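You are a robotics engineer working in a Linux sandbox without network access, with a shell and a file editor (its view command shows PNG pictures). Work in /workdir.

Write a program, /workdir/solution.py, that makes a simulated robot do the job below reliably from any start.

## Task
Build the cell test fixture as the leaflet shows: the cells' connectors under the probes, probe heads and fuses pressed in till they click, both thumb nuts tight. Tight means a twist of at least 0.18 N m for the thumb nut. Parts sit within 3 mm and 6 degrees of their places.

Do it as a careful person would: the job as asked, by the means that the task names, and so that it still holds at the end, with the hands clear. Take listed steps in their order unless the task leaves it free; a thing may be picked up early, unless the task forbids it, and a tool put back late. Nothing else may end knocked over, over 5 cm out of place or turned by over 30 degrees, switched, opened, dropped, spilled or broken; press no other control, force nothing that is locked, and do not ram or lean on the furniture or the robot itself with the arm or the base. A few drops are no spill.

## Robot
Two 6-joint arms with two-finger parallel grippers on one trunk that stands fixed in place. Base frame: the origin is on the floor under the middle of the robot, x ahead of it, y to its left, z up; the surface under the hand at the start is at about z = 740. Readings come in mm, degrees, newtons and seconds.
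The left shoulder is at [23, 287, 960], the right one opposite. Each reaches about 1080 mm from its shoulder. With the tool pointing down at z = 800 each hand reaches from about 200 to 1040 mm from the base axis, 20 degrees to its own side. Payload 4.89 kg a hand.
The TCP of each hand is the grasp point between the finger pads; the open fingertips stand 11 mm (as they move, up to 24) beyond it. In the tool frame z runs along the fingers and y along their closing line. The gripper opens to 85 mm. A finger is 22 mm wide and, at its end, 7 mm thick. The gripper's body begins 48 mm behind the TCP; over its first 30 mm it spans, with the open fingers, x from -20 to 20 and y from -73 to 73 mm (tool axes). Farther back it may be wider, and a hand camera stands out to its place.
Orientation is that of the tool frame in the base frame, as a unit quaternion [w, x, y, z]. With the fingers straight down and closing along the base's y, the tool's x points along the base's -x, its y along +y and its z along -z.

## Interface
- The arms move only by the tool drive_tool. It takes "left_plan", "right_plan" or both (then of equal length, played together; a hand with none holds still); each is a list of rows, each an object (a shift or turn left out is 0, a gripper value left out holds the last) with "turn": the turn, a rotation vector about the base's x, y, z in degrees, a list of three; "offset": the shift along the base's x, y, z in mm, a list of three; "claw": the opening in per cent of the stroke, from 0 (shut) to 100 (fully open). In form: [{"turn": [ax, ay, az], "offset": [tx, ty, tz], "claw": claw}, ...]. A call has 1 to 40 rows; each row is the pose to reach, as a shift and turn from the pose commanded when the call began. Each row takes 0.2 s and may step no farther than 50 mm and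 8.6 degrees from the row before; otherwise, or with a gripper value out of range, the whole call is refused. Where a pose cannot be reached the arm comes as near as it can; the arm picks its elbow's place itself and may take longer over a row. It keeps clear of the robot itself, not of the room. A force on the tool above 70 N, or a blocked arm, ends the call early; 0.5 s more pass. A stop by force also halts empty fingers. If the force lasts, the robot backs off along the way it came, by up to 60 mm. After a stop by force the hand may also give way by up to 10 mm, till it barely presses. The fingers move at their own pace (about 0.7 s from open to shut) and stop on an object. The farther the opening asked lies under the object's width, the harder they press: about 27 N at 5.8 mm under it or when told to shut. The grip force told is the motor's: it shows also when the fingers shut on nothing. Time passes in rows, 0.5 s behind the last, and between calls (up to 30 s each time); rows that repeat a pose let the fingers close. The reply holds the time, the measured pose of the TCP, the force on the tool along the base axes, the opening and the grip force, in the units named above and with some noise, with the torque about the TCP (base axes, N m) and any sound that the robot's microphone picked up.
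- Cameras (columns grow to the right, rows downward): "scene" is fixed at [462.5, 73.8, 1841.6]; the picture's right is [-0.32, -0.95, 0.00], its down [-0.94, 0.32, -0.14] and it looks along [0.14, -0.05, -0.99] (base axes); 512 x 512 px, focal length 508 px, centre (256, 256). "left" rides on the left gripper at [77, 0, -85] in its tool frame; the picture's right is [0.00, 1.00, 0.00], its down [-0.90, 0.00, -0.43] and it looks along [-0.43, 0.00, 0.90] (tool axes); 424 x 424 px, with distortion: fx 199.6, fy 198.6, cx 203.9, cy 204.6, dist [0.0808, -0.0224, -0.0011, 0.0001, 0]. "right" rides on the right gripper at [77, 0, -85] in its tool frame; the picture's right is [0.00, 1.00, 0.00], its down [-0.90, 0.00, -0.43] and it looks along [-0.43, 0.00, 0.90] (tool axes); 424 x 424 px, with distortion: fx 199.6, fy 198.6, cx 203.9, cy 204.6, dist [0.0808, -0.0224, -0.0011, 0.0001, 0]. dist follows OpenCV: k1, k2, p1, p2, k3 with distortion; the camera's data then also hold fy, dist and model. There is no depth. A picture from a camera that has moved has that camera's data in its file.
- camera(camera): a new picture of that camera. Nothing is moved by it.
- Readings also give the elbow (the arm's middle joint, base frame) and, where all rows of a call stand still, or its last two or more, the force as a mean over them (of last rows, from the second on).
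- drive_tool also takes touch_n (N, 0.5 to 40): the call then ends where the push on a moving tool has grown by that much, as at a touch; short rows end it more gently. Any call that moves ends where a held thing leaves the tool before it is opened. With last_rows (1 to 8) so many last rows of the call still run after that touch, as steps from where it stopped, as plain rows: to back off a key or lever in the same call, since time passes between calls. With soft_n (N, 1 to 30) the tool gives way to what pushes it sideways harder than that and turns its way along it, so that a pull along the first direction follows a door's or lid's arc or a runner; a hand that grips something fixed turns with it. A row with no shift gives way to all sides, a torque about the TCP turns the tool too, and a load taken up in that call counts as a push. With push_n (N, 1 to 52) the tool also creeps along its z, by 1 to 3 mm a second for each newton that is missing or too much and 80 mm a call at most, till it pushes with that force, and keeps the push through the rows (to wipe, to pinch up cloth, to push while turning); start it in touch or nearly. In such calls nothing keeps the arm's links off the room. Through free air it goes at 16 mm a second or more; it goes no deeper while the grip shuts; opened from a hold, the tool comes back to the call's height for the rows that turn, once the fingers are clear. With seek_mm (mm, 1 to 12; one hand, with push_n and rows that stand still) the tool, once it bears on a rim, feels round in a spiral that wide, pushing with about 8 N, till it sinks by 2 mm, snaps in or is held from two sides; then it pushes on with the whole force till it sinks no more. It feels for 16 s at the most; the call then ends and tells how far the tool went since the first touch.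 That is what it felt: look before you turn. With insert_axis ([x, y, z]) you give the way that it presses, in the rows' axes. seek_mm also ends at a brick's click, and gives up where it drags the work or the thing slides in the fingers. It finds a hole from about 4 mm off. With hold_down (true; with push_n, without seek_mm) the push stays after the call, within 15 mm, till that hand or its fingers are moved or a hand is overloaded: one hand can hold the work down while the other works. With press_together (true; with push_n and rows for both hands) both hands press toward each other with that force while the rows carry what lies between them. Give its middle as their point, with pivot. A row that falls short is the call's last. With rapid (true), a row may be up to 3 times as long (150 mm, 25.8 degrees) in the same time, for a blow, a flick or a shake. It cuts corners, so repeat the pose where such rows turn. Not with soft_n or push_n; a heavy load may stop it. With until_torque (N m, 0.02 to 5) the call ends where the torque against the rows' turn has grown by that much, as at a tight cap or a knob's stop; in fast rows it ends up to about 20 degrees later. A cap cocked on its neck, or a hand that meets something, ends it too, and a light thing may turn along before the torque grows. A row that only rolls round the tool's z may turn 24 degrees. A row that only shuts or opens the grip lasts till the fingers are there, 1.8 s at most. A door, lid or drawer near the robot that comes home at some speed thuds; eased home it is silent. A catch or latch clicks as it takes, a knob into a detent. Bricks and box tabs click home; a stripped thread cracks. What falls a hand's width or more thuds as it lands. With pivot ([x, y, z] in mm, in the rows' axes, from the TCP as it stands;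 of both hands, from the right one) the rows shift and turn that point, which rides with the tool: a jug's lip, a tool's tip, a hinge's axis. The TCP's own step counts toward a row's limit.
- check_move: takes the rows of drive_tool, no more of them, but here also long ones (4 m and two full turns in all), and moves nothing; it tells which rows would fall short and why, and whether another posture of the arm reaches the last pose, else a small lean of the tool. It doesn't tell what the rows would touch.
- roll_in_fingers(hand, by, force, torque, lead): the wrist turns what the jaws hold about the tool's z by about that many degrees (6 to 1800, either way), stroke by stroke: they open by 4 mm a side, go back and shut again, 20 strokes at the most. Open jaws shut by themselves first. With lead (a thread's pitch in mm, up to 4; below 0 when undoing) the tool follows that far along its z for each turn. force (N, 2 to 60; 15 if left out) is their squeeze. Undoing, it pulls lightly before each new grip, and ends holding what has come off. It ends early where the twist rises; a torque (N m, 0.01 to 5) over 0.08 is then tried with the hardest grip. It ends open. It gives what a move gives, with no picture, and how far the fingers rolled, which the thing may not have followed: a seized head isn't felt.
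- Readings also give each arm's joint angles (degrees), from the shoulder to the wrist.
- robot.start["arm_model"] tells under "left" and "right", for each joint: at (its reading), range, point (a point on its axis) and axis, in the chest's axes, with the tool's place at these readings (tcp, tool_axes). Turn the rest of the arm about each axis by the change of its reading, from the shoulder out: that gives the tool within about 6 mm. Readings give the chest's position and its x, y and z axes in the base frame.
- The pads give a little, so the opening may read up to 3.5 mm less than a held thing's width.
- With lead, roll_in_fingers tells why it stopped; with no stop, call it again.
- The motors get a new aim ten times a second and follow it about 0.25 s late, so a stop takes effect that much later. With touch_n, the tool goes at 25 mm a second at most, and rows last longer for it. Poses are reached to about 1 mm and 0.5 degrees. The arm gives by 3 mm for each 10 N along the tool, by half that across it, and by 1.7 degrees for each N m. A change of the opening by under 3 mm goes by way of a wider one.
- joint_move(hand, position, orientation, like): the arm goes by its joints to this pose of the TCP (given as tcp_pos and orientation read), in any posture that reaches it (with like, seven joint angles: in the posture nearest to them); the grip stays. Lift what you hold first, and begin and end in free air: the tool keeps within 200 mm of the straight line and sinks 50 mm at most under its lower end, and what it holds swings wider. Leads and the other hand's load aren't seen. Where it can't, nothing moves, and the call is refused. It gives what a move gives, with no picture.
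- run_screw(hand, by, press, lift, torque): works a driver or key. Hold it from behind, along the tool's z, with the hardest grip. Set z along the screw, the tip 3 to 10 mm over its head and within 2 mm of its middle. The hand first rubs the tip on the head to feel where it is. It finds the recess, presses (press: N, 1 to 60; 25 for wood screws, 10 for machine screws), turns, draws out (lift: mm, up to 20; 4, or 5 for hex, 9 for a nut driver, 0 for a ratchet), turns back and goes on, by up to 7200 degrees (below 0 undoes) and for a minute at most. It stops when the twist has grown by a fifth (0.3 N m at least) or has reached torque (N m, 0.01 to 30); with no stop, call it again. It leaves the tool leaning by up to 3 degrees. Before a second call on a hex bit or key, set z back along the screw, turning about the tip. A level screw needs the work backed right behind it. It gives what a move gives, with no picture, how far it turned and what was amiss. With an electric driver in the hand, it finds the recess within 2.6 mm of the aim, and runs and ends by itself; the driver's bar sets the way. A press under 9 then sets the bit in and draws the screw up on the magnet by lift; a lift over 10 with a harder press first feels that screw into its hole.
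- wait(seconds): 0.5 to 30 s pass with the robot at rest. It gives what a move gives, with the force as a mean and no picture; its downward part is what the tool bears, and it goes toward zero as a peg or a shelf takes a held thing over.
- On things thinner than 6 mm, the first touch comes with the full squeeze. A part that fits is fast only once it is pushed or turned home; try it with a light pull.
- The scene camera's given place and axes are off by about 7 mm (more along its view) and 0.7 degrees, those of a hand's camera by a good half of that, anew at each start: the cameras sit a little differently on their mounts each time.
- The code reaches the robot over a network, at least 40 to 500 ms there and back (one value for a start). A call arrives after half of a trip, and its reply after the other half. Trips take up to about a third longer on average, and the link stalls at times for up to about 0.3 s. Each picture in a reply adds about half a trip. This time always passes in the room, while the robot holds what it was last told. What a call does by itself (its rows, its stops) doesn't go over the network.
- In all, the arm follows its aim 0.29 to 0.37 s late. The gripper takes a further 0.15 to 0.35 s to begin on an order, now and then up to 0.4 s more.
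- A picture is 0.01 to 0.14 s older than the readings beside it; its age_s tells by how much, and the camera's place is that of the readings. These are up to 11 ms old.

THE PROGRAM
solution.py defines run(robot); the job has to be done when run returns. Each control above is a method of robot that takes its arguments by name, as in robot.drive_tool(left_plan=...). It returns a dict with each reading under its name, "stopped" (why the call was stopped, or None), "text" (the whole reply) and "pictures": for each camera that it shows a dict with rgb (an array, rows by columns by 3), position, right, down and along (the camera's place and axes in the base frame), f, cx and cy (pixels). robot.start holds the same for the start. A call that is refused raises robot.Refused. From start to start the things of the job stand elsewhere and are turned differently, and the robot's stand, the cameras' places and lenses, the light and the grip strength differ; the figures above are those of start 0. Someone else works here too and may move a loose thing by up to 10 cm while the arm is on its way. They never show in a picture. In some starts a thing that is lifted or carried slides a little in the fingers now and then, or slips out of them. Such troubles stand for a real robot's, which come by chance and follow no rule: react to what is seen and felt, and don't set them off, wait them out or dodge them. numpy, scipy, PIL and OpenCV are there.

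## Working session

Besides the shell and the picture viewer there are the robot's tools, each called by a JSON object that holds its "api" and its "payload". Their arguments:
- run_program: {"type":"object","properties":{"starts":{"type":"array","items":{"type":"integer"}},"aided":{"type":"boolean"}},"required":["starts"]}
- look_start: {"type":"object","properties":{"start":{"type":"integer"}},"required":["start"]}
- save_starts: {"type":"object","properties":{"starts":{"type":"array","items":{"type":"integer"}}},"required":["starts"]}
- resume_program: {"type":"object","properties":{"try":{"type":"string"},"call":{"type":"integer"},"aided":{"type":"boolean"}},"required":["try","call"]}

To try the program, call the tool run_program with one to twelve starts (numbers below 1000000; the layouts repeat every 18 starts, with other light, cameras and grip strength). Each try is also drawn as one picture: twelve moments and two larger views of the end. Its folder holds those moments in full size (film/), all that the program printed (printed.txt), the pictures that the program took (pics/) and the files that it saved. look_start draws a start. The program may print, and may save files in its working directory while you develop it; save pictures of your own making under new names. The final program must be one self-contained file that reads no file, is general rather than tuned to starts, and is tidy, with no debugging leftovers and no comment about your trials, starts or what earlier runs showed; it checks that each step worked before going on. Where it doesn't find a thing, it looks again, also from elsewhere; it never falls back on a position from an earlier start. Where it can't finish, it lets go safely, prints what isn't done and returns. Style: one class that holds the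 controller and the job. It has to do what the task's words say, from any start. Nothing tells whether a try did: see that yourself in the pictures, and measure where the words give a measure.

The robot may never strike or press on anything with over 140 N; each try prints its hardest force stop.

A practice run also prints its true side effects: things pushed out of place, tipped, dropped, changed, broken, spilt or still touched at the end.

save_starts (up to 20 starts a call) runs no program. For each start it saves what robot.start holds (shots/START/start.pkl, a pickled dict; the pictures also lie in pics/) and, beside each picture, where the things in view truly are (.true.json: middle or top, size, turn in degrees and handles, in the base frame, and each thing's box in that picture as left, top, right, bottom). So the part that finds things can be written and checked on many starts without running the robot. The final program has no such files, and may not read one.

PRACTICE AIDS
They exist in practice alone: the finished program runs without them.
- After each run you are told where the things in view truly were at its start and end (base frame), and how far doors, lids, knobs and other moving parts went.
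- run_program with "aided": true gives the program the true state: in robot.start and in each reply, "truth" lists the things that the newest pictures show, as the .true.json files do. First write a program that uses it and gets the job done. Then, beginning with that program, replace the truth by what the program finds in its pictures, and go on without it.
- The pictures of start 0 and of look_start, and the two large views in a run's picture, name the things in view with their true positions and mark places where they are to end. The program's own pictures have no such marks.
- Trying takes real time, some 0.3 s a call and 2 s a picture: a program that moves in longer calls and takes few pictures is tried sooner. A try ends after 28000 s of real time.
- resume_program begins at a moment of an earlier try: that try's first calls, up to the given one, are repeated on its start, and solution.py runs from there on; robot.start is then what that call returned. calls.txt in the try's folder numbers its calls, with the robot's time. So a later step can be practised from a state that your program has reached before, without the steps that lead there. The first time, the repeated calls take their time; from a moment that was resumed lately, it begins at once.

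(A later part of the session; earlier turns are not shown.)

View /workdir/tmp/s4.png

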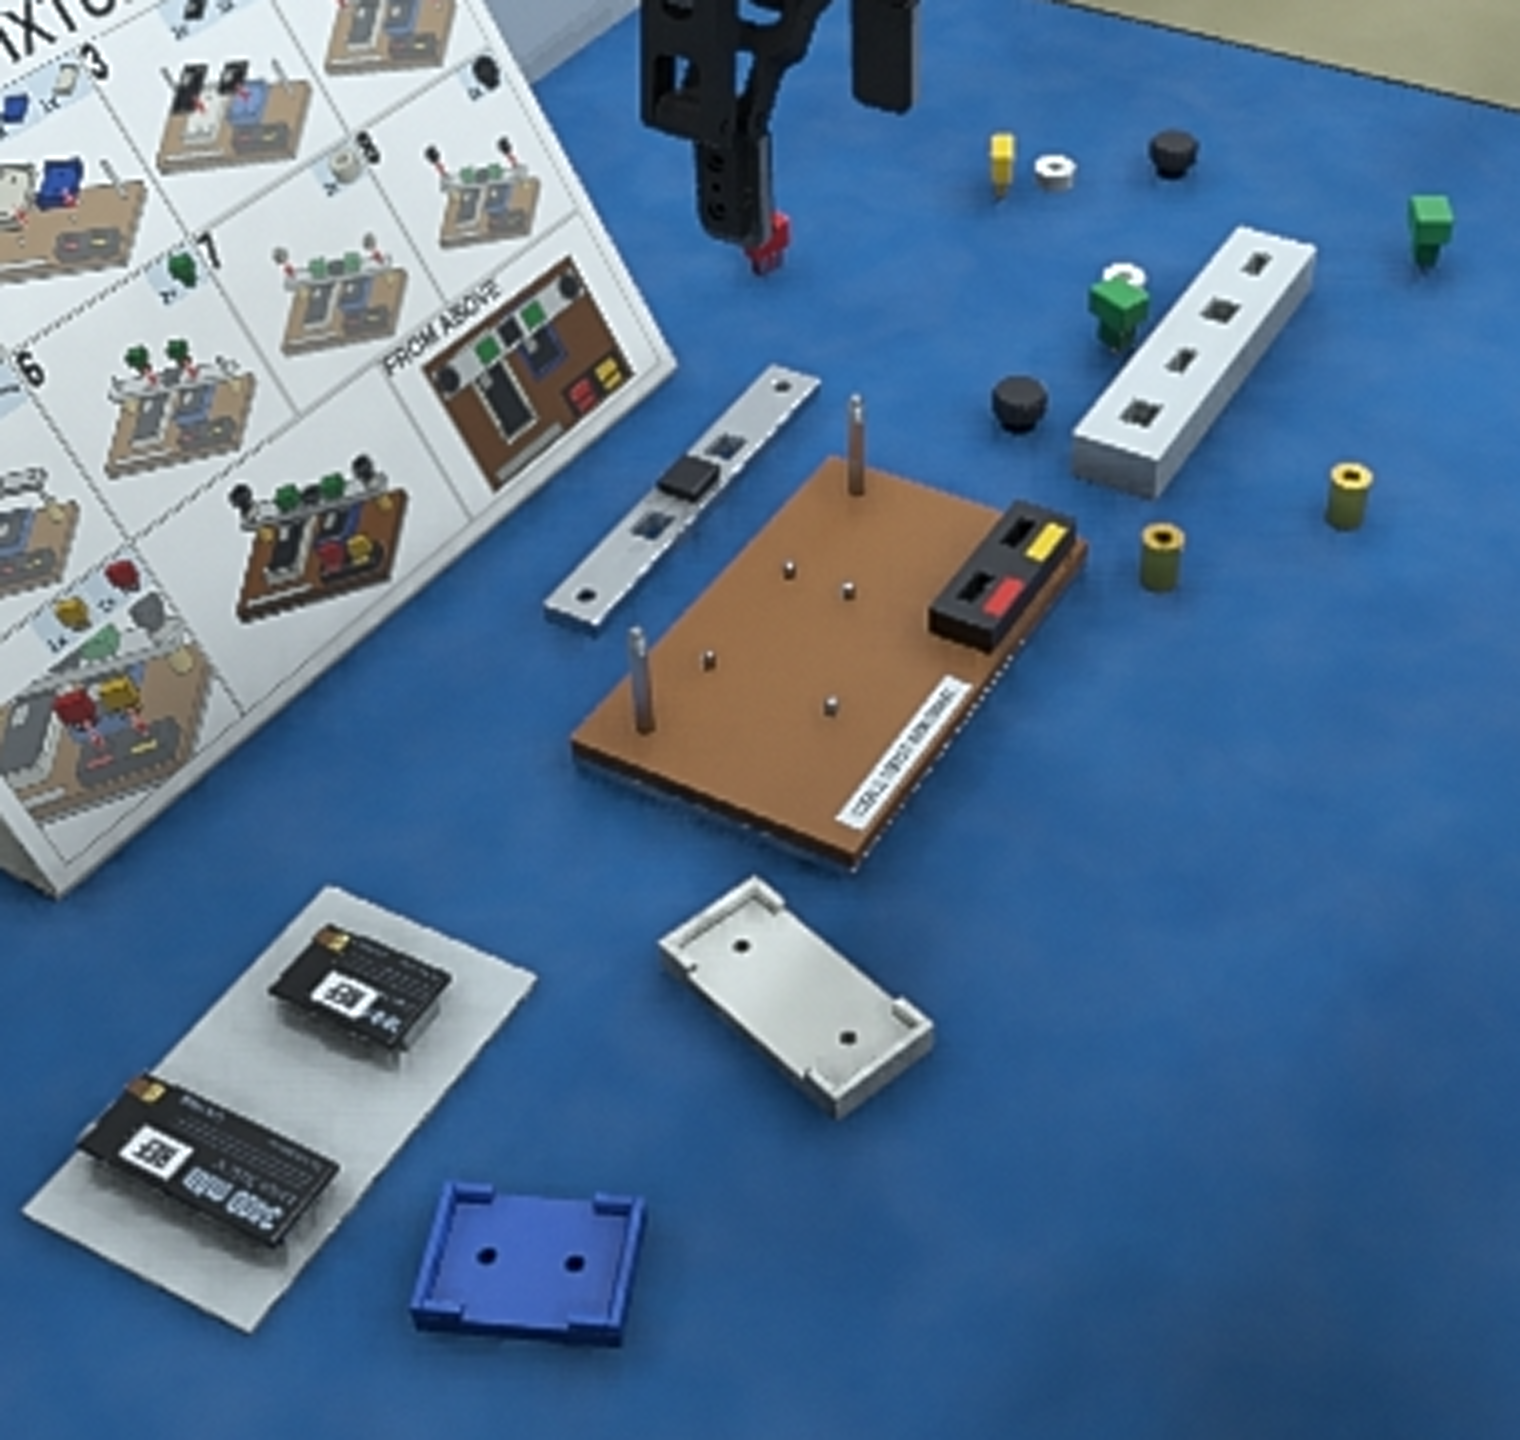

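```bash
cd /workdir; cat > tmp/geo.py <<'E'
import numpy as np,pickle,cv2
def ray(p,u,v):
    K=np.array([[p['f'],0,p['cx']],[0,p.get('fy',p['f']),p['cy']],[0,0,1.]])
    n=cv2.undistortPoints(np.array([[[u,v]]],float),K,np.array(p.get('dist',np.zeros(5)),float))[0,0]
    return n[0]*np.array(p['right'])+n[1]*np.array(p['down'])+np.array(p['along'])
def hit(p,u,v,z):
    d=ray(p,u,v); o=np.array(p['position']); return o+d*(z-o[2])/d[2]
E
python3 -c "
import sys; sys.path.insert(0,'tmp')
from geo import *
s=pickle.load(open('shots/4/start.pkl','rb')); p=s['pictures']['scene']
print(hit(p,40+55/4,100+897/4,740),hit(p,40+678/4,100+365/4,740))
s=pickle.load(open('shots/0/start.pkl','rb')); p=s['pictures']['scene']
print(hit(p,241/3,533/3,740),hit(p,764/3,353/3,740))
for z in (950,1000,1020,1050): print(z,hit(p,19/3,175/3,z))
"
cat > solution.py <<'E'
import numpy as np, time, pickle
from scipy.spatial.transform import Rotation as Rot
DOWN=np.diag([-1.,1,-1])
def Rz(a): return Rot.from_euler('z',a,degrees=True).as_matrix()
def Ry(a): return Rot.from_euler('y',a,degrees=True).as_matrix()
class X:
    def __init__(s,robot):
        s.r=robot; s.last=robot.start
        s.cmd={h:(np.array(s.last[h+'_tcp_pos']),s.rot(s.last[h+'_orientation'])) for h in('left','right')}
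    def rot(s,q): return Rot.from_quat([q[1],q[2],q[3],q[0]]).as_matrix()
    def move(s,h,p,R,claw=None,**k):
        p0,R0=s.cmd[h]; p=np.array(p,float)
        d=p-p0; rv=Rot.from_matrix(R@R0.T).as_rotvec(degrees=True)
        n=int(max(np.linalg.norm(d)/45,np.linalg.norm(rv)/8))+1
        rows=[dict(offset=list(d*i/n),turn=list(rv*i/n)) for i in range(1,n+1)]
        if claw is not None:
            for r in rows: r['claw']=claw
        t=time.time()
        s.last=s.r.drive_tool(**{h+'_plan':rows},**k)
        s.cmd[h]=(p,R)
        print('move',h,p,'->',s.last[h+'_tcp_pos'],s.last[h+'_orientation'],s.last['stopped'],list(s.last.get('pictures',{})),round(time.time()-t,2))
    def pic(s,h):
        t=time.time(); r=s.r.camera(camera=h); print('pic',list(r), round(time.time()-t,2)); return r
def run(robot):
    x=X(robot)
    print([a for a in dir(robot) if not a.startswith('_')])
    x.move('right',[500,-400,1050],DOWN)
    print(x.last['text'])
    x.move('left',[720,140,950],Ry(-30)@DOWN)
    r=x.pic('left'); print(r['text'])
    for y in (240,140,40):
        x.move('left',[880,y,900],Ry(-30)@DOWN)
        x.pic('left')
    print(robot.check_move(left_plan=[dict(offset=[300,0,0])])['text'])
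E
```

```text
[910.0869118  405.16720725 740.        ] [890.07238927 -28.04137123 740.        ]
[910.45547813 336.60131936 740.        ] [917.3832901  -79.25290405 740.        ]
950 [1093.62319658  353.73638297  950.        ]
1000 [1058.23046461  338.03784197 1000.        ]
1020 [1044.07337182  331.75842558 1020.        ]
1050 [1022.83773263  322.33930098 1050.        ]
```

```bash
cd /workdir; python3 - <<'E'
s=open('solution.py').read()
a=s.index("    for y in (240,140,40):")
s=s[:a]+'''    for (px,pz) in ((985,965),(945,900),(900,825)):
      for y in (300,185,70):
        x.move('left',[px,y,pz],Ry(-30)@DOWN)
        x.pic('left')
    x.move('left',[720,140,950],Ry(-30)@DOWN)
    print(robot.check_move(left_plan=[dict(offset=[400,0,0])])['text'])
'''
open('solution.py','w').write(s)
E
```

```text
(no output)
```

{"api": "run_program", "payload": {"starts": [4], "aided": true}}

```text
start 4: the program ran to its end; ended at 31 s after 23 calls; force stops 0; side effects: none; picture: runs/003_start4/film.png
truly, at the start (base frame, mm): fixture base middle [703.0, 140.0, 776.0], turned -90.0 degrees; long cell nest middle [625.0, 314.0, 747.0], turned 72.0 degrees; long reference cell middle [763.0, 480.0, 756.0], turned 1.0 degrees; short cell nest middle [644.0, 456.0, 747.0], turned 113.0 degrees; short reference cell middle [765.0, 394.0, 756.0], turned 1.0 degrees; probe bar middle [822.0, 74.0, 749.0], turned -89.0 degrees; spacer sleeve middle [603.0, 21.0, 753.0], turned -148.0 degrees; clamp bush middle [797.0, -275.0, 745.0], turned 64.0 degrees; spacer sleeve middle [544.0, -61.0, 753.0], turned 119.0 degrees; clamp bush middle [715.0, -190.0, 745.0], turned 164.0 degrees; thumb nut middle [712.0, -56.0, 750.0], turned 74.0 degrees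; probe head middle [696.0, -136.0, 759.0], turned -23.0 degrees; thumb nut middle [742.0, -317.0, 750.0], turned 133.0 degrees; probe head middle [582.0, -288.0, 759.0], turned -63.0 degrees; red fuse plug middle [894.0, -117.0, 755.0], turned 73.0 degrees; yellow fuse plug middle [819.0, -251.0, 755.0], turned 115.0 degrees
truly, at the end (base frame, mm): fixture base middle [703.0, 140.0, 776.0], turned -90.0 degrees; long cell nest middle [625.0, 314.0, 747.0], turned 72.0 degrees; long reference cell middle [763.0, 480.0, 756.0], turned 1.0 degrees; short cell nest middle [644.0, 456.0, 747.0], turned 113.0 degrees; short reference cell middle [765.0, 394.0, 756.0], turned 1.0 degrees; probe bar middle [822.0, 74.0, 749.0], turned -89.0 degrees; spacer sleeve middle [603.0, 21.0, 753.0], turned -148.0 degrees; clamp bush middle [797.0, -275.0, 745.0], turned 64.0 degrees; spacer sleeve middle [544.0, -61.0, 753.0], turned 119.0 degrees; clamp bush middle [715.0, -190.0, 745.0], turned 164.0 degrees; thumb nut middle [712.0, -56.0, 750.0], turned 74.0 degrees; probe head middle [696.0, -136.0, 759.0], turned -23.0 degrees; thumb nut middle [742.0, -317.0, 750.0], turned 133.0 degrees; probe head middle [582.0, -288.0, 759.0], turned -63.0 degrees; yellow fuse plug middle [819.0, -251.0, 755.0], turned 115.0 degrees; fixture leaflet middle [990.0, 194.0, 873.0], turned -93.0 degrees
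eft_orientation: [0.0, 0.0, 1.0, 0.0]
left_force: [-0.1, 0.5, 0.3]
left_wrist_torque: [0.01, -0.02, -0.02]
left_width: 85.1
left_grasp_force: 0.0
left_joint angles: [4.7, 16.3, 0.0, 83.2, 99.5, 90.0, 4.6]
left_elbow: [176.7, 402.2, 1365.7]
right_tcp_pos: [501.1, -399.5, 1048.5]
right_orientation: [0.002, 0.0, 1.0, 0.001]
right_force: [0.0, -0.5, -0.1]
right_wrist_torque: [0.03, 0.0, 0.02]
right_width: 85.3
right_grasp_force: 0.0
right_joint angles: [-15.1, -8.4, 0.0, 111.7, 103.5, 89.9, -15.0]
right_elbow: [1.6, -396.7, 1380.8]
right joints allow a turn about the tool's z of: [190.0, -160.0]
chest position: [-0.1, -0.1, 959.8]
chest axes: [[1.0, -0.0001, 0.0], [0.0001, 1.0, 0.0001], [0.0, -0.0001, 1.0]]
move left [720. 140. 950.] -> [720.1, 139.8, 949.3] [0.257, -0.001, 0.966, 0.001] None [] 1.39
pic ['stopped', 'text', 'taken', 'truth', 'pictures'] 1.1
taken
move left [985. 300. 965.] -> [983.7, 299.6, 964.9] [0.258, -0.001, 0.966, 0.0] None [] 2.61
pic ['stopped', 'text', 'taken', 'truth', 'pictures'] 1.42
move left [985. 185. 965.] -> [983.5, 182.6, 962.2] [0.258, -0.001, 0.966, 0.0] None [] 1.26
pic ['stopped', 'text', 'taken', 'truth', 'pictures'] 0.96
move left [985.  70. 965.] -> [984.6, 70.9, 963.1] [0.258, -0.001, 0.966, 0.0] None [] 1.57
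pic ['stopped', 'text', 'taken', 'truth', 'pictures'] 1.09
move left [945. 300. 900.] -> [944.6, 299.2, 894.8] [0.258, -0.001, 0.966, 0.0] None [] 2.36
pic ['stopped', 'text', 'taken', 'truth', 'pictures'] 0.88
move left [945. 185. 900.] -> [944.2, 186.7, 899.6] [0.258, -0.001, 0.966, 0.0] None [] 1.09
pic ['stopped', 'text', 'taken', 'truth', 'pictures'] 1.16
move left [945.  70. 900.] -> [945.2, 70.4, 900.6] [0.257, -0.001, 0.966, 0.001] None [] 1.43
pic ['stopped', 'text', 'taken', 'truth', 'pictures'] 0.94
move left [900. 300. 825.] -> [899.6, 301.7, 824.5] [0.26, -0.001, 0.966, -0.001] None [] 2.71
pic ['stopped', 'text', 'taken', 'truth', 'pictures'] 1.11
move left [900. 185. 825.] -> [898.7, 184.7, 826.3] [0.258, 0.0, 0.966, 0.0] None [] 2.46
pic ['stopped', 'text', 'taken', 'truth', 'pictures'] 1.45
move left [900.  70. 825.] -> [897.9, 70.1, 825.9] [0.258, -0.001, 0.966, 0.0] None [] 2.13
pic ['stopped', 'text', 'taken', 'truth', 'pictures'] 0.87
move left [720. 140. 950.] -> [722.0, 140.8, 949.2] [0.258, -0.001, 0.966, 0.0] None [] 1.83
left hand would fall short: row 1 (row 1: joint 3 at its end (1 is at the shoulder); short by 83.0 mm and 0.0 degrees; no clear posture reaches the last pose from here)
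```

```bash
cd /workdir; ls runs/003_start4 runs/003_start4/pics; cat runs/003_start4/calls.txt | cut -c1-200| head -8; head -5 runs/003_start4/printed.txt | cut -c1-600; cat runs/003_start4/pics/*left.json | cut -c1-900; python3 -c "
import cv2, numpy as np,glob
f=sorted(glob.glob('runs/003_start4/pics/*left.png'))
print(f)
ims=[cv2.rotate(cv2.imread(a),cv2.ROTATE_180) for a in f[-9:]]
for k in range(3):
  g=np.hstack([cv2.resize(i[90:,30:400],None,fx=1.8,fy=1.8,interpolation=cv2.INTER_CUBIC) for i in ims[k*3:k*3+3]])
  cv2.imwrite(f'tmp/leaf{k}.png',g)
"
```

```text
runs/003_start4:
calls.txt
film
film.png
pics
printed.txt
solution.py

runs/003_start4/pics:
000_left.json
000_left.png
000_right.json
000_right.png
000_scene.json
000_scene.png
003_left.json
003_left.png
006_left.json
006_left.png
008_left.json
008_left.png
010_left.json
010_left.png
013_left.json
013_left.png
016_left.json
016_left.png
018_left.json
018_left.png
020_left.json
020_left.png
023_left.json
023_left.png
025_left.json
025_left.png
1 1.6 s drive_tool
2 3.3 s drive_tool
3 3.5 s camera
4 6.9 s drive_tool
5 7.2 s camera
6 9.0 s drive_tool
7 9.3 s camera
8 11.8 s drive_tool
['Refused', 'start']
move right [ 500. -400. 1050.] -> [501.1, -399.5, 1048.5] [0.002, 0.0, 1.0, 0.001] None [] 1.39
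clock: 1.6
left_tcp_pos: [653.0, 237.1, 1060.9]
left_orientation: [0.0, 0.0, 1.0, 0.0]
{"position": [575.3, 238.3, 1145.0], "right": [0.0001, 1.0, 0.0006], "down": [0.9023, -0.0004, 0.4311], "along": [0.4311, 0.0005, -0.9023], "f": 199.6, "cx": 203.9, "cy": 204.6, "fy": 198.6, "dist": [0.0808, -0.0224, -0.0011, 0.0001, 0], "model": "radial", "age_s": 0.015}{"position": [610.5, 140.5, 983.5], "right": [-0.0012, 1.0, 0.0003], "down": [0.5669, 0.0005, 0.8238], "along": [0.8238, 0.0012, -0.5669], "f": 199.6, "cx": 203.9, "cy": 204.6, "fy": 198.6, "dist": [0.0808, -0.0224, -0.0011, 0.0001, 0], "model": "radial", "age_s": 0.035}{"position": [874.4, 300.7, 999.2], "right": [-0.0013, 1.0, -0.0001], "down": [0.5669, 0.0008, 0.8238], "along": [0.8238, 0.001, -0.5669], "f": 199.6, "cx": 203.9, "cy": 204.6, "fy": 198.6, "dist": [0.0808, -0.0224, -0.0011, 0.0001, 0], "model": "radial", "age_s": 0.021}{"position": [874.1, 183.4, 997.5], "right": [-0.0016, 1.0, 0.0001], "down": [0.5667, 
['runs/003_start4/pics/000_left.png', 'runs/003_start4/pics/003_left.png', 'runs/003_start4/pics/006_left.png', 'runs/003_start4/pics/008_left.png', 'runs/003_start4/pics/010_left.png', 'runs/003_start4/pics/013_left.png', 'runs/003_start4/pics/016_left.png', 'runs/003_start4/pics/018_left.png', 'runs/003_start4/pics/020_left.png', 'runs/003_start4/pics/023_left.png', 'runs/003_start4/pics/025_left.png']
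```

View /workdir/tmp/leaf0.png

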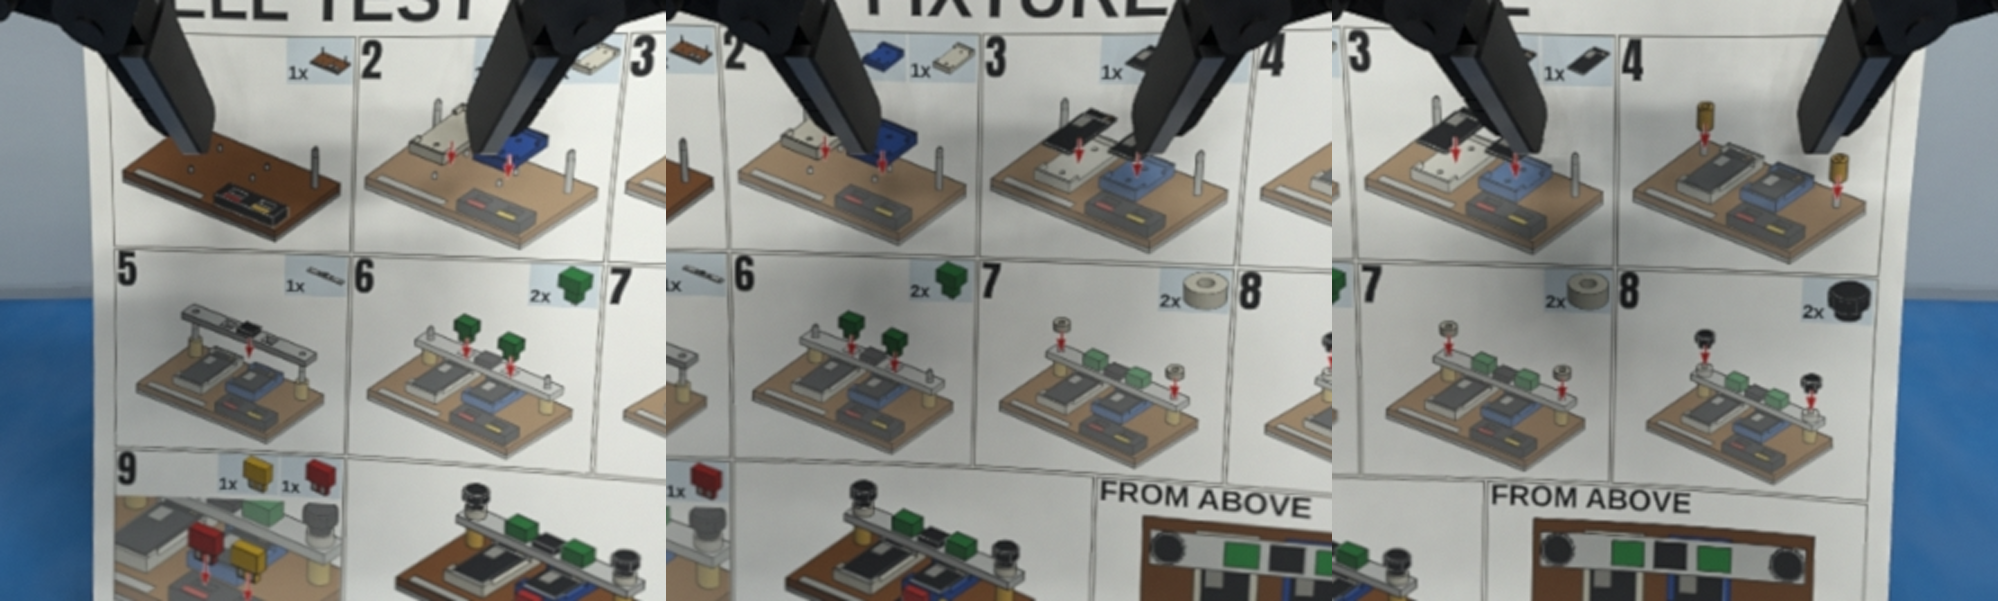

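View /workdir/tmp/leaf1.png

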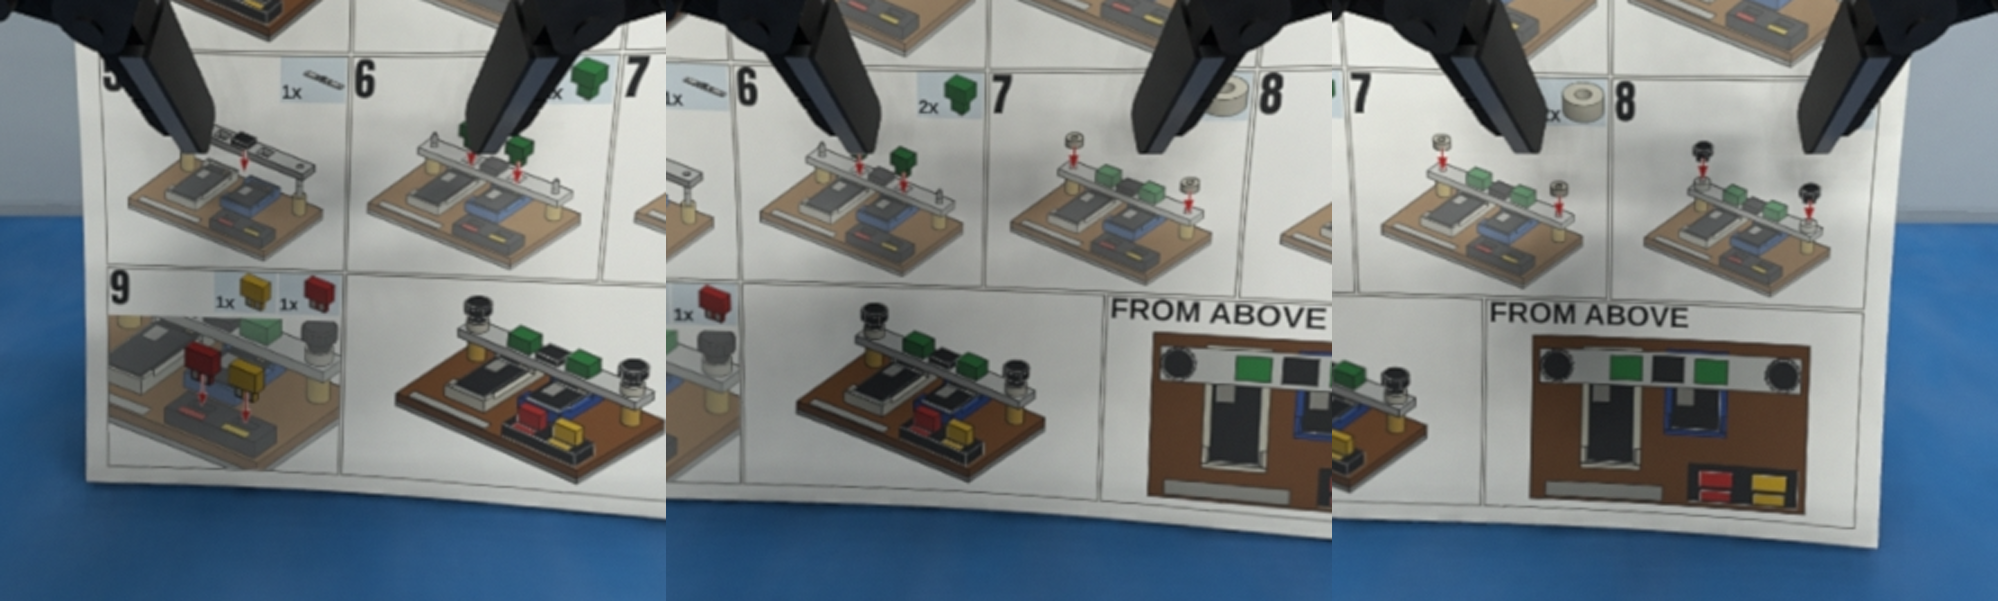

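```bash
cd /workdir; cat > tmp/base_x.py <<'E'
import numpy as np, time, pickle
from scipy.spatial.transform import Rotation as Rot
DOWN=np.diag([-1.,1,-1])
def Rz(a): return Rot.from_euler('z',a,degrees=True).as_matrix()
def Ry(a): return Rot.from_euler('y',a,degrees=True).as_matrix()
def Rx(a): return Rot.from_euler('x',a,degrees=True).as_matrix()
class X:
    def __init__(s,robot):
        s.r=robot; s.last=robot.start; s.log=[]
        s.truth={}
    def rot(s,q): return Rot.from_quat([q[1],q[2],q[3],q[0]]).as_matrix()
    def pose(s,h): return np.array(s.last[h+'_tcp_pos']),s.rot(s.last[h+'_orientation'])
    def move(s,h,p,R,claw=None,hold=1,step=45,**k):
        p0,R0=s.pose(h); p=np.array(p,float)
        d=p-p0; rv=Rot.from_matrix(R@R0.T).as_rotvec(degrees=True)
        n=int(max(np.linalg.norm(d)/step,np.linalg.norm(rv)/8))+1
        rows=[dict(offset=list(d*min(i,n)/n),turn=list(rv*min(i,n)/n)) for i in range(1,n+1+hold)]
        if claw is not None:
            for r in rows: r['claw']=claw
        s.last=s.r.drive_tool(**{h+'_plan':rows},**k)
        p1,R1=s.pose(h)
        print('move',h,p.round(1),'err',(p1-p).round(1),Rot.from_matrix(R1@R.T).as_rotvec(degrees=True).round(2),s.last['stopped'],'F',s.last[h+'_force'],'w',s.last[h+'_width'],s.last[h+'_grasp_force'])
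    def wait(s,h,t=0.5):
        s.last=s.r.wait(seconds=t); print('  wait',s.last[h+'_tcp_pos'],s.last[h+'_orientation'],s.last[h+'_force'])
    def pic(s,h,tag=''):
        r=s.r.camera(camera=h); p=dict(r['pictures'][h]); p['tag']=tag; p['hand']=h; p['read']={k:v for k,v in s.last.items() if k not in('pictures','text','truth')}
        s.log.append(p); return p
    def save(s): pickle.dump(s.log,open('log.pkl','wb'))
E
cat tmp/base_x.py > solution.py; cat >> solution.py <<'E'
def run(robot):
    x=X(robot)
    print(robot.start['truth'])
    x.move('right',[450,-450,1050],DOWN)
    h='left'
    x.move(h,[703,140,900],DOWN,hold=0)
    for i in range(4): x.wait(h)
    def views(tag,c,z,yaws):
        for a in yaws:
            x.move(h,[c[0],c[1],z],Rz(a)@DOWN,hold=2)
            x.pic(h,tag)
    views('base',(703,140),900,(0,80,-80))
    views('base',(690,80),850,(-90,0,90))
    views('base',(690,200),850,(90,0,-90))
    views('lnest',(625,314),800,(-110,-20,70))
    views('snest',(644,456),800,(110,20,-70))
    views('lcell',(763,480),800,(-90,0,90))
    views('scell',(765,394),800,(90,0,-90))
    x.move(h,[765,394,880],DOWN)
    views('bar',(812,74),880,(0,))
    views('bar',(822,74),840,(0,))
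    x.move(h,[812,134,850],DOWN); x.pic(h,'bar')
    x.move(h,[812,14,850],DOWN); x.pic(h,'bar')
    x.move(h,[600,300,1000],DOWN)
    h='right'
    x.move(h,[600,-250,900],DOWN)
    views('head',(582,-288),810,(-63,27,110))
    views('nut',(742,-317),800,(60,-60))
    views('bush',(797,-275),800,(-60,60))
    views('yfuse',(819,-251),810,(25,-65))
    x.move(h,[600,-100,900],DOWN)
    views('sleeve',(544,-61),810,(-60,60))
    x.save()
E
```

```text
(no output)
```

{"api": "run_program", "payload": {"starts": [4], "aided": true}}

```text
start 4: the program ran to its end; ended at 148 s after 82 calls; force stops 0; side effects: none; picture: runs/004_start4/film.png
truly, at the start (base frame, mm): fixture base middle [703.0, 140.0, 776.0], turned -90.0 degrees; long cell nest middle [625.0, 314.0, 747.0], turned 72.0 degrees; long reference cell middle [763.0, 480.0, 756.0], turned 1.0 degrees; short cell nest middle [644.0, 456.0, 747.0], turned 113.0 degrees; short reference cell middle [765.0, 394.0, 756.0], turned 1.0 degrees; probe bar middle [822.0, 74.0, 749.0], turned -89.0 degrees; spacer sleeve middle [603.0, 21.0, 753.0], turned -148.0 degrees; clamp bush middle [797.0, -275.0, 745.0], turned 64.0 degrees; spacer sleeve middle [544.0, -61.0, 753.0], turned 119.0 degrees; clamp bush middle [715.0, -190.0, 745.0], turned 164.0 degrees; thumb nut middle [712.0, -56.0, 750.0], turned 74.0 degrees; probe head middle [696.0, -136.0, 759.0], turned -23.0 degrees; thumb nut middle [742.0, -317.0, 750.0], turned 133.0 degrees; probe head middle [582.0, -288.0, 759.0], turned -63.0 degrees; red fuse plug middle [894.0, -117.0, 755.0], turned 73.0 degrees; yellow fuse plug middle [819.0, -251.0, 755.0], turned 115.0 degrees
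truly, at the end (base frame, mm): fixture base middle [703.0, 140.0, 776.0], turned -90.0 degrees; long cell nest middle [625.0, 314.0, 747.0], turned 72.0 degrees; long reference cell middle [763.0, 480.0, 756.0], turned 1.0 degrees; short cell nest middle [591.0, 520.0, 747.0], turned 141.0 degrees; short reference cell middle [765.0, 394.0, 756.0], turned 1.0 degrees; probe bar middle [822.0, 74.0, 749.0], turned -89.0 degrees; spacer sleeve middle [603.0, 21.0, 753.0], turned -148.0 degrees; spacer sleeve middle [544.0, -61.0, 753.0], turned 119.0 degrees; thumb nut middle [712.0, -56.0, 750.0], turned 74.0 degrees; probe head middle [696.0, -136.0, 759.0], turned -23.0 degrees; thumb nut middle [742.0, -317.0, 750.0], turned 133.0 degrees; red fuse plug middle [894.0, -117.0, 755.0], turned 73.0 degrees; parts holder middle [650.0, -135.0, 753.0], turned -90.0 degrees; cell rest middle [764.0, 437.0, 747.0], turned -89.0 degrees; fixture leaflet middle [990.0, 194.0, 873.0], turned -93.0 degrees
ove left [763. 480. 800.] err [ 0.1 -1.1  0.8] [ 0.   -0.11  0.11] None F [0.1, 0.1, 0.3] w 85.1 0.0
move left [763. 480. 800.] err [-0.3 -0.4 -1.1] [0.08 0.08 0.  ] None F [0.3, -0.4, -0.3] w 85.1 0.1
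move left [765. 394. 800.] err [-1.3 -0.5 -0.9] [ 0.24  0.08 -0.16] None F [-0.5, -0.7, -0.1] w 85.1 0.1
move left [765. 394. 800.] err [1.6 0.3 1.2] [0.11 0.23 0.34] None F [-0.6, 0.0, 0.2] w 85.1 0.0
move left [765. 394. 800.] err [-0.9  0.1 -0.6] [ 0.24  0.08 -0.08] None F [0.3, 0.5, 0.1] w 85.1 0.0
move left [765. 394. 880.] err [ 1.9 -0.5  0.8] [ 0.11 -0.34 -0.23] None F [0.2, -1.0, 0.7] w 85.1 0.1
move left [812.  74. 880.] err [-2.2 -0.7 -2.8] [-0.23  0.11  0.34] None F [-0.3, 0.2, -0.4] w 85.1 0.1
move left [822.  74. 840.] err [-0.8 -0.6  2.1] [-0.23  0.11 -0.23] None F [1.2, 0.4, 0.6] w 85.1 0.0
move left [812. 134. 850.] err [1.4 0.1 1.3] [ 0.46 -0.23 -0.11] None F [0.5, 0.0, -0.7] w 85.1 0.0
move left [812.  14. 850.] err [-2.1  1.7 -2.5] [-0.11  0.   -0.11] None F [0.5, 0.2, 0.7] w 85.1 0.1
move left [ 600.  300. 1000.] err [2.5 3.  4. ] [-0.23  0.11  0.34] None F [0.3, -0.6, -0.9] w 85.1 0.0
move right [ 600. -250.  900.] err [-4.8 -1.6  2.8] [-0.11  0.11  0.  ] None F [0.4, 0.7, -0.1] w 85.3 0.0
move right [ 582. -288.  810.] err [ 3.7  0.9 -3.1] [-0.06 -0.1   0.07] None F [0.2, 0.2, 1.0] w 85.3 0.0
move right [ 582. -288.  810.] err [-0.3  1.6  0.2] [ 0.16 -0.2  -0.29] None F [0.2, -0.2, 0.8] w 85.3 0.1
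move right [ 582. -288.  810.] err [-1.1 -0.9  0.7] [-0.26 -0.38  0.36] None F [1.0, 0.6, 0.4] w 85.3 0.0
move right [ 742. -317.  800.] err [0.9 0.  1.3] [ 0.44  0.39 -0.25] None F [0.4, 0.1, 0.5] w 85.3 0.1
move right [ 742. -317.  800.] err [ 0.4 -0.4 -1.3] [-0.1   0.06  0.25] None F [-0.3, -0.3, -0.5] w 85.3 0.0
move right [ 797. -275.  800.] err [-0.5  0.7  2.1] [ 0.    0.   -0.16] None F [-0.1, -0.4, -0.5] w 85.3 0.0
move right [ 797. -275.  800.] err [ 0.4 -0.6 -2.6] [-0.14 -0.21 -0.1 ] None F [0.1, -0.8, -0.2] w 85.3 0.1
move right [ 819. -251.  810.] err [ 0.8 -0.6  0.7] [0.09 0.14 0.18] None F [0.5, 0.1, 0.4] w 85.3 0.0
move right [ 819. -251.  810.] err [-1.1 -0.4 -0.6] [ 0.1  -0.06  0.  ] None F [0.5, 1.1, -0.9] w 85.3 0.0
move right [ 600. -100.  900.] err [-2.   0.6 -1.8] [-0.11 -0.34  0.23] None F [0.8, 0.0, 0.4] w 85.3 0.0
move right [544. -61. 810.] err [1.5 0.7 2.4] [-0.08  0.31 -0.16] None F [0.4, -0.7, -0.3] w 85.3 0.0
move right [544. -61. 810.] err [ 1.   0.  -0.8] [-0.13  0.45  0.  ] None F [-0.2, -0.5, -0.9] w 85.3 0.0
```

```bash
cd /workdir; ls runs/004_start4; grep -v "^\[" runs/004_start4/printed.txt | head -22 | cut -c1-200; cat > tmp/sheet.py <<'E'
import sys,pickle,cv2,numpy as np
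L=pickle.load(open(sys.argv[1],'rb'))
def sheet(ims,n,out):
    h=max(i.shape[0] for i in ims); w=max(i.shape[1] for i in ims)
    ims=[np.pad(i,((0,h-i.shape[0]),(0,w-i.shape[1]),(0,0))) for i in ims]
    while len(ims)%n: ims.append(np.zeros_like(ims[0]))
    cv2.imwrite(out,np.vstack([np.hstack(ims[i:i+n]) for i in range(0,len(ims),n)])[...,::-1])
if __name__=='__main__':
    idx=eval(sys.argv[2]); x0,y0,x1,y1=eval(sys.argv[3]); z=float(sys.argv[4]); n=int(sys.argv[5])
    ims=[]
    for i in idx:
        im=cv2.resize(L[i]['rgb'][y0:y1,x0:x1],None,fx=z,fy=z,interpolation=cv2.INTER_CUBIC)
        cv2.putText(im,f"{i} {L[i].get('tag','')}",(4,14),0,.5,(255,255,0),1); ims.append(im)
    sheet(ims,n,'tmp/sheet.png')
E
python3 tmp/sheet.py runs/004_start4/log.pkl "range(9)" "(0,0,424,340)" 1.25 3
```

```text
calls.txt
film
film.png
log.pkl
pics
printed.txt
solution.py
move right [ 450. -450. 1050.] err [ 1.2  0.  -0.6] [ 0.   -0.11  0.  ] None F [-0.3, -0.2, 1.2] w 85.3 0.1
move left [703. 140. 900.] err [-2.  -1.6  1.5] [0. 0. 0.] None F [0.1, 0.9, 0.1] w 85.1 0.0
  wait [701.5, 138.9, 901.8] [0.0, 0.0, 1.0, 0.0] [0.1, 0.0, 0.0]
  wait [701.5, 138.8, 901.8] [0.0, 0.0, 1.0, 0.0] [-0.2, 0.2, 0.1]
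  wait [701.5, 138.9, 901.8] [0.0, 0.0, 1.0, 0.0] [0.5, -0.6, 0.0]
  wait [701.5, 138.9, 901.8] [0.0, 0.0, 1.0, 0.0] [0.3, -0.5, -0.2]
move left [703. 140. 900.] err [ 0.3 -0.2 -0.3] [0. 0. 0.] None F [0.6, -1.1, -0.4] w 85.1 0.1
move left [703. 140. 900.] err [ 0.9  1.  -1.4] [0.01 0.16 0.02] None F [0.7, -0.4, -0.6] w 85.1 0.1
move left [703. 140. 900.] err [-0.1  2.   0.4] [-0.01  0.16 -0.02] None F [0.1, 0.5, 0.6] w 85.1 0.1
move left [690.  80. 850.] err [ 2.8 -3.  -1.6] [ 0.   -0.16 -0.  ] None F [0.6, -0.1, 0.0] w 85.1 0.1
move left [690.  80. 850.] err [-2.2  1.   1. ] [-0.11 -0.11 -0.23] None F [-0.5, 0.1, 0.4] w 85.1 0.0
move left [690.  80. 850.] err [-1.5  0.5  0.2] [0.08 0.08 0.16] None F [1.3, -0.6, 0.2] w 85.1 0.0
move left [690. 200. 850.] err [ 0.6 -1.3 -2.6] [-0.16  0.    0.16] None F [-0.1, -0.1, 0.2] w 85.1 0.0
move left [690. 200. 850.] err [0.6 1.7 2.6] [-0.11  0.11 -0.11] None F [0.8, -0.8, 0.4] w 85.1 0.1
move left [690. 200. 850.] err [-0.2  0.4  0.4] [-0.49 -0.   -0.  ] None F [-0.1, -0.4, -0.2] w 85.1 0.0
move left [625. 314. 800.] err [ 2.9  1.2 -0.2] [ 0.41  0.01 -0.11] None F [0.7, -0.1, -0.6] w 85.1 0.0
move left [625. 314. 800.] err [-2.8 -1.6  0.1] [ 0.02  0.11 -0.04] None F [0.4, -1.3, -0.9] w 85.1 0.1
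move left [625. 314. 800.] err [-0.8 -0.3  0.4] [0.09 0.07 0.05] None F [-0.1, -0.3, 0.4] w 85.1 0.0
move left [644. 456. 800.] err [ 2.9 -0.9 -1.1] [ 0.03 -0.16  0.11] None F [-0.2, 0.1, 0.5] w 85.1 0.2
move left [644. 456. 800.] err [-1.5  1.8  0.4] [ 0.06 -0.34  0.04] None F [0.5, 0.4, 0.4] w 85.1 0.0
move left [644. 456. 800.] err [-1.4 -1.1 -0.2] [ 0.22 -0.29  0.11] None F [-1.0, -0.5, 0.2] w 85.1 0.1
move left [763. 480. 800.] err [1.3 1.4 0. ] [ 0.32  0.16 -0.32] None F [-0.5, -0.2, 0.4] w 85.1 0.1
```

View /workdir/tmp/sheet.png

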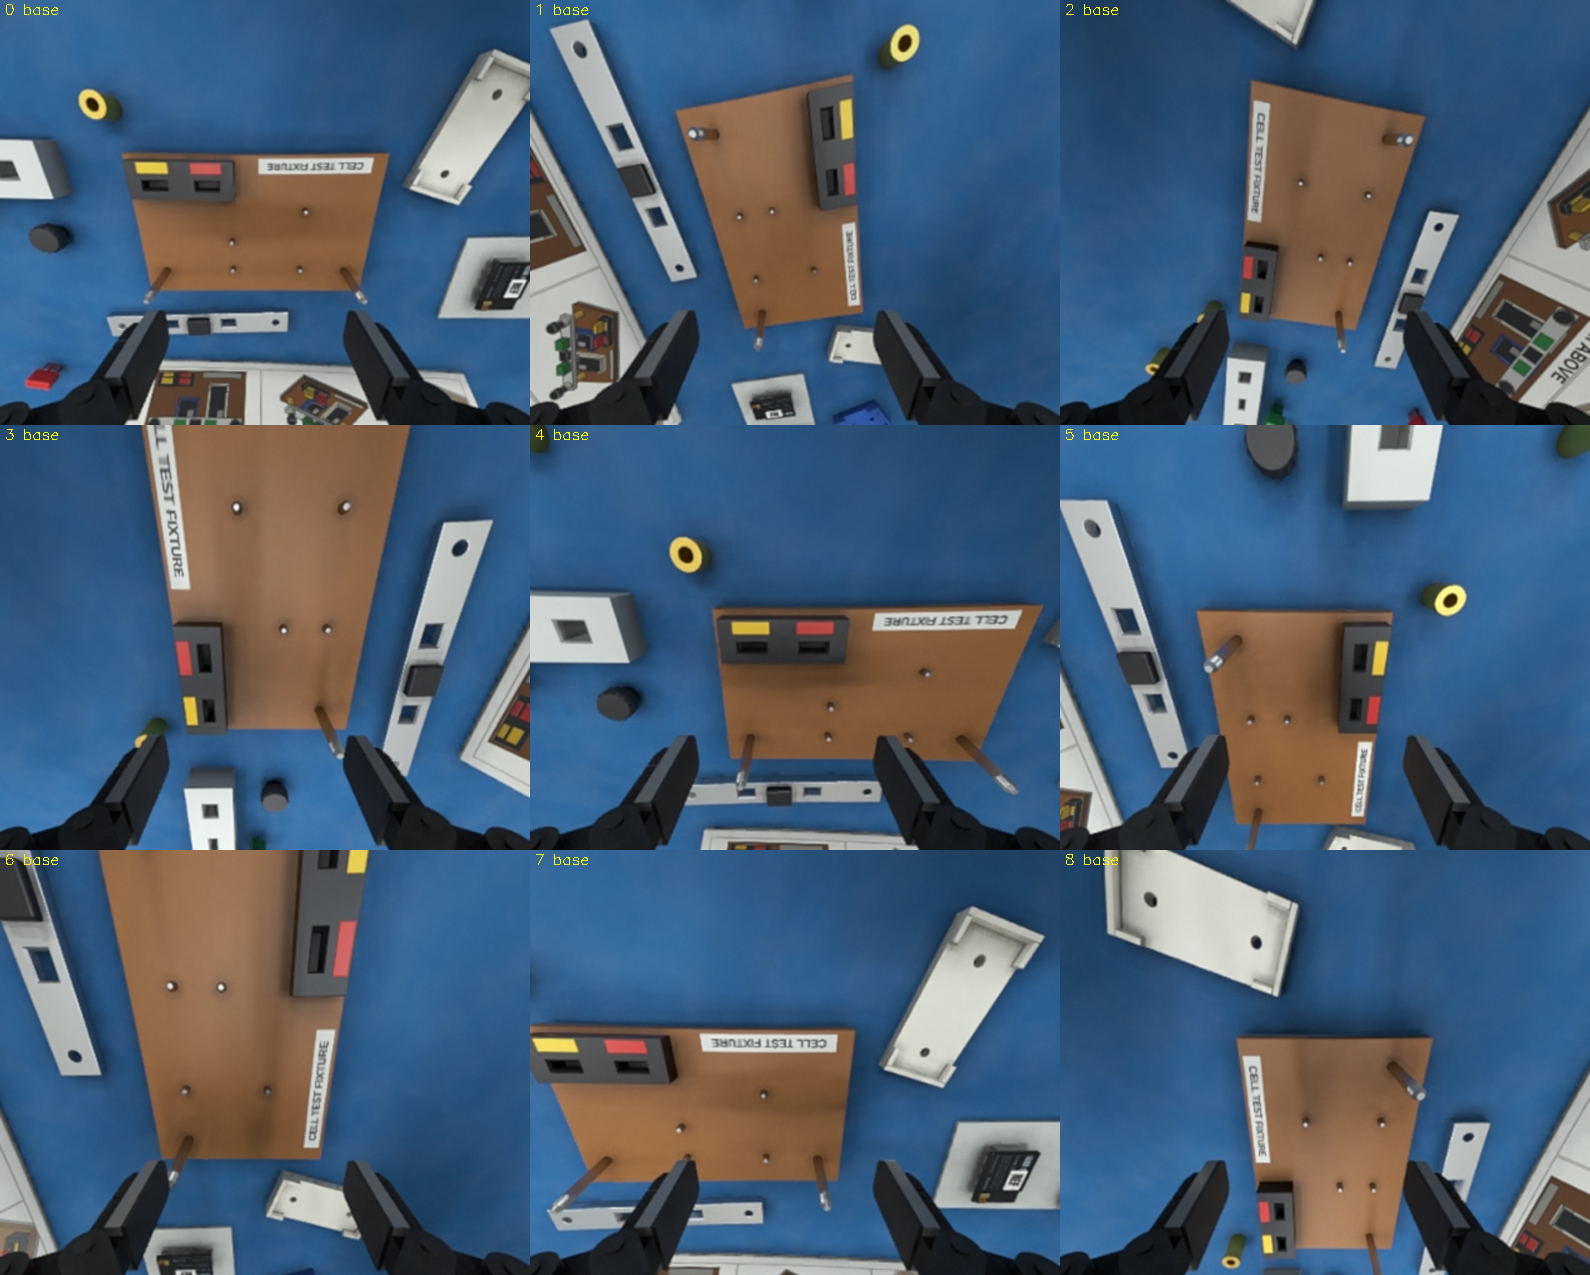

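```bash
cd /workdir; python3 tmp/sheet.py runs/004_start4/log.pkl "[9,10,11,15,16,17,18,19,20]" "(110,140,300,310)" 2.7 3; cp tmp/sheet.png tmp/a.png; python3 tmp/sheet.py runs/004_start4/log.pkl "range(25,36)" "(164,175,244,275)" 4.5 4
```

```text
(no output)
```

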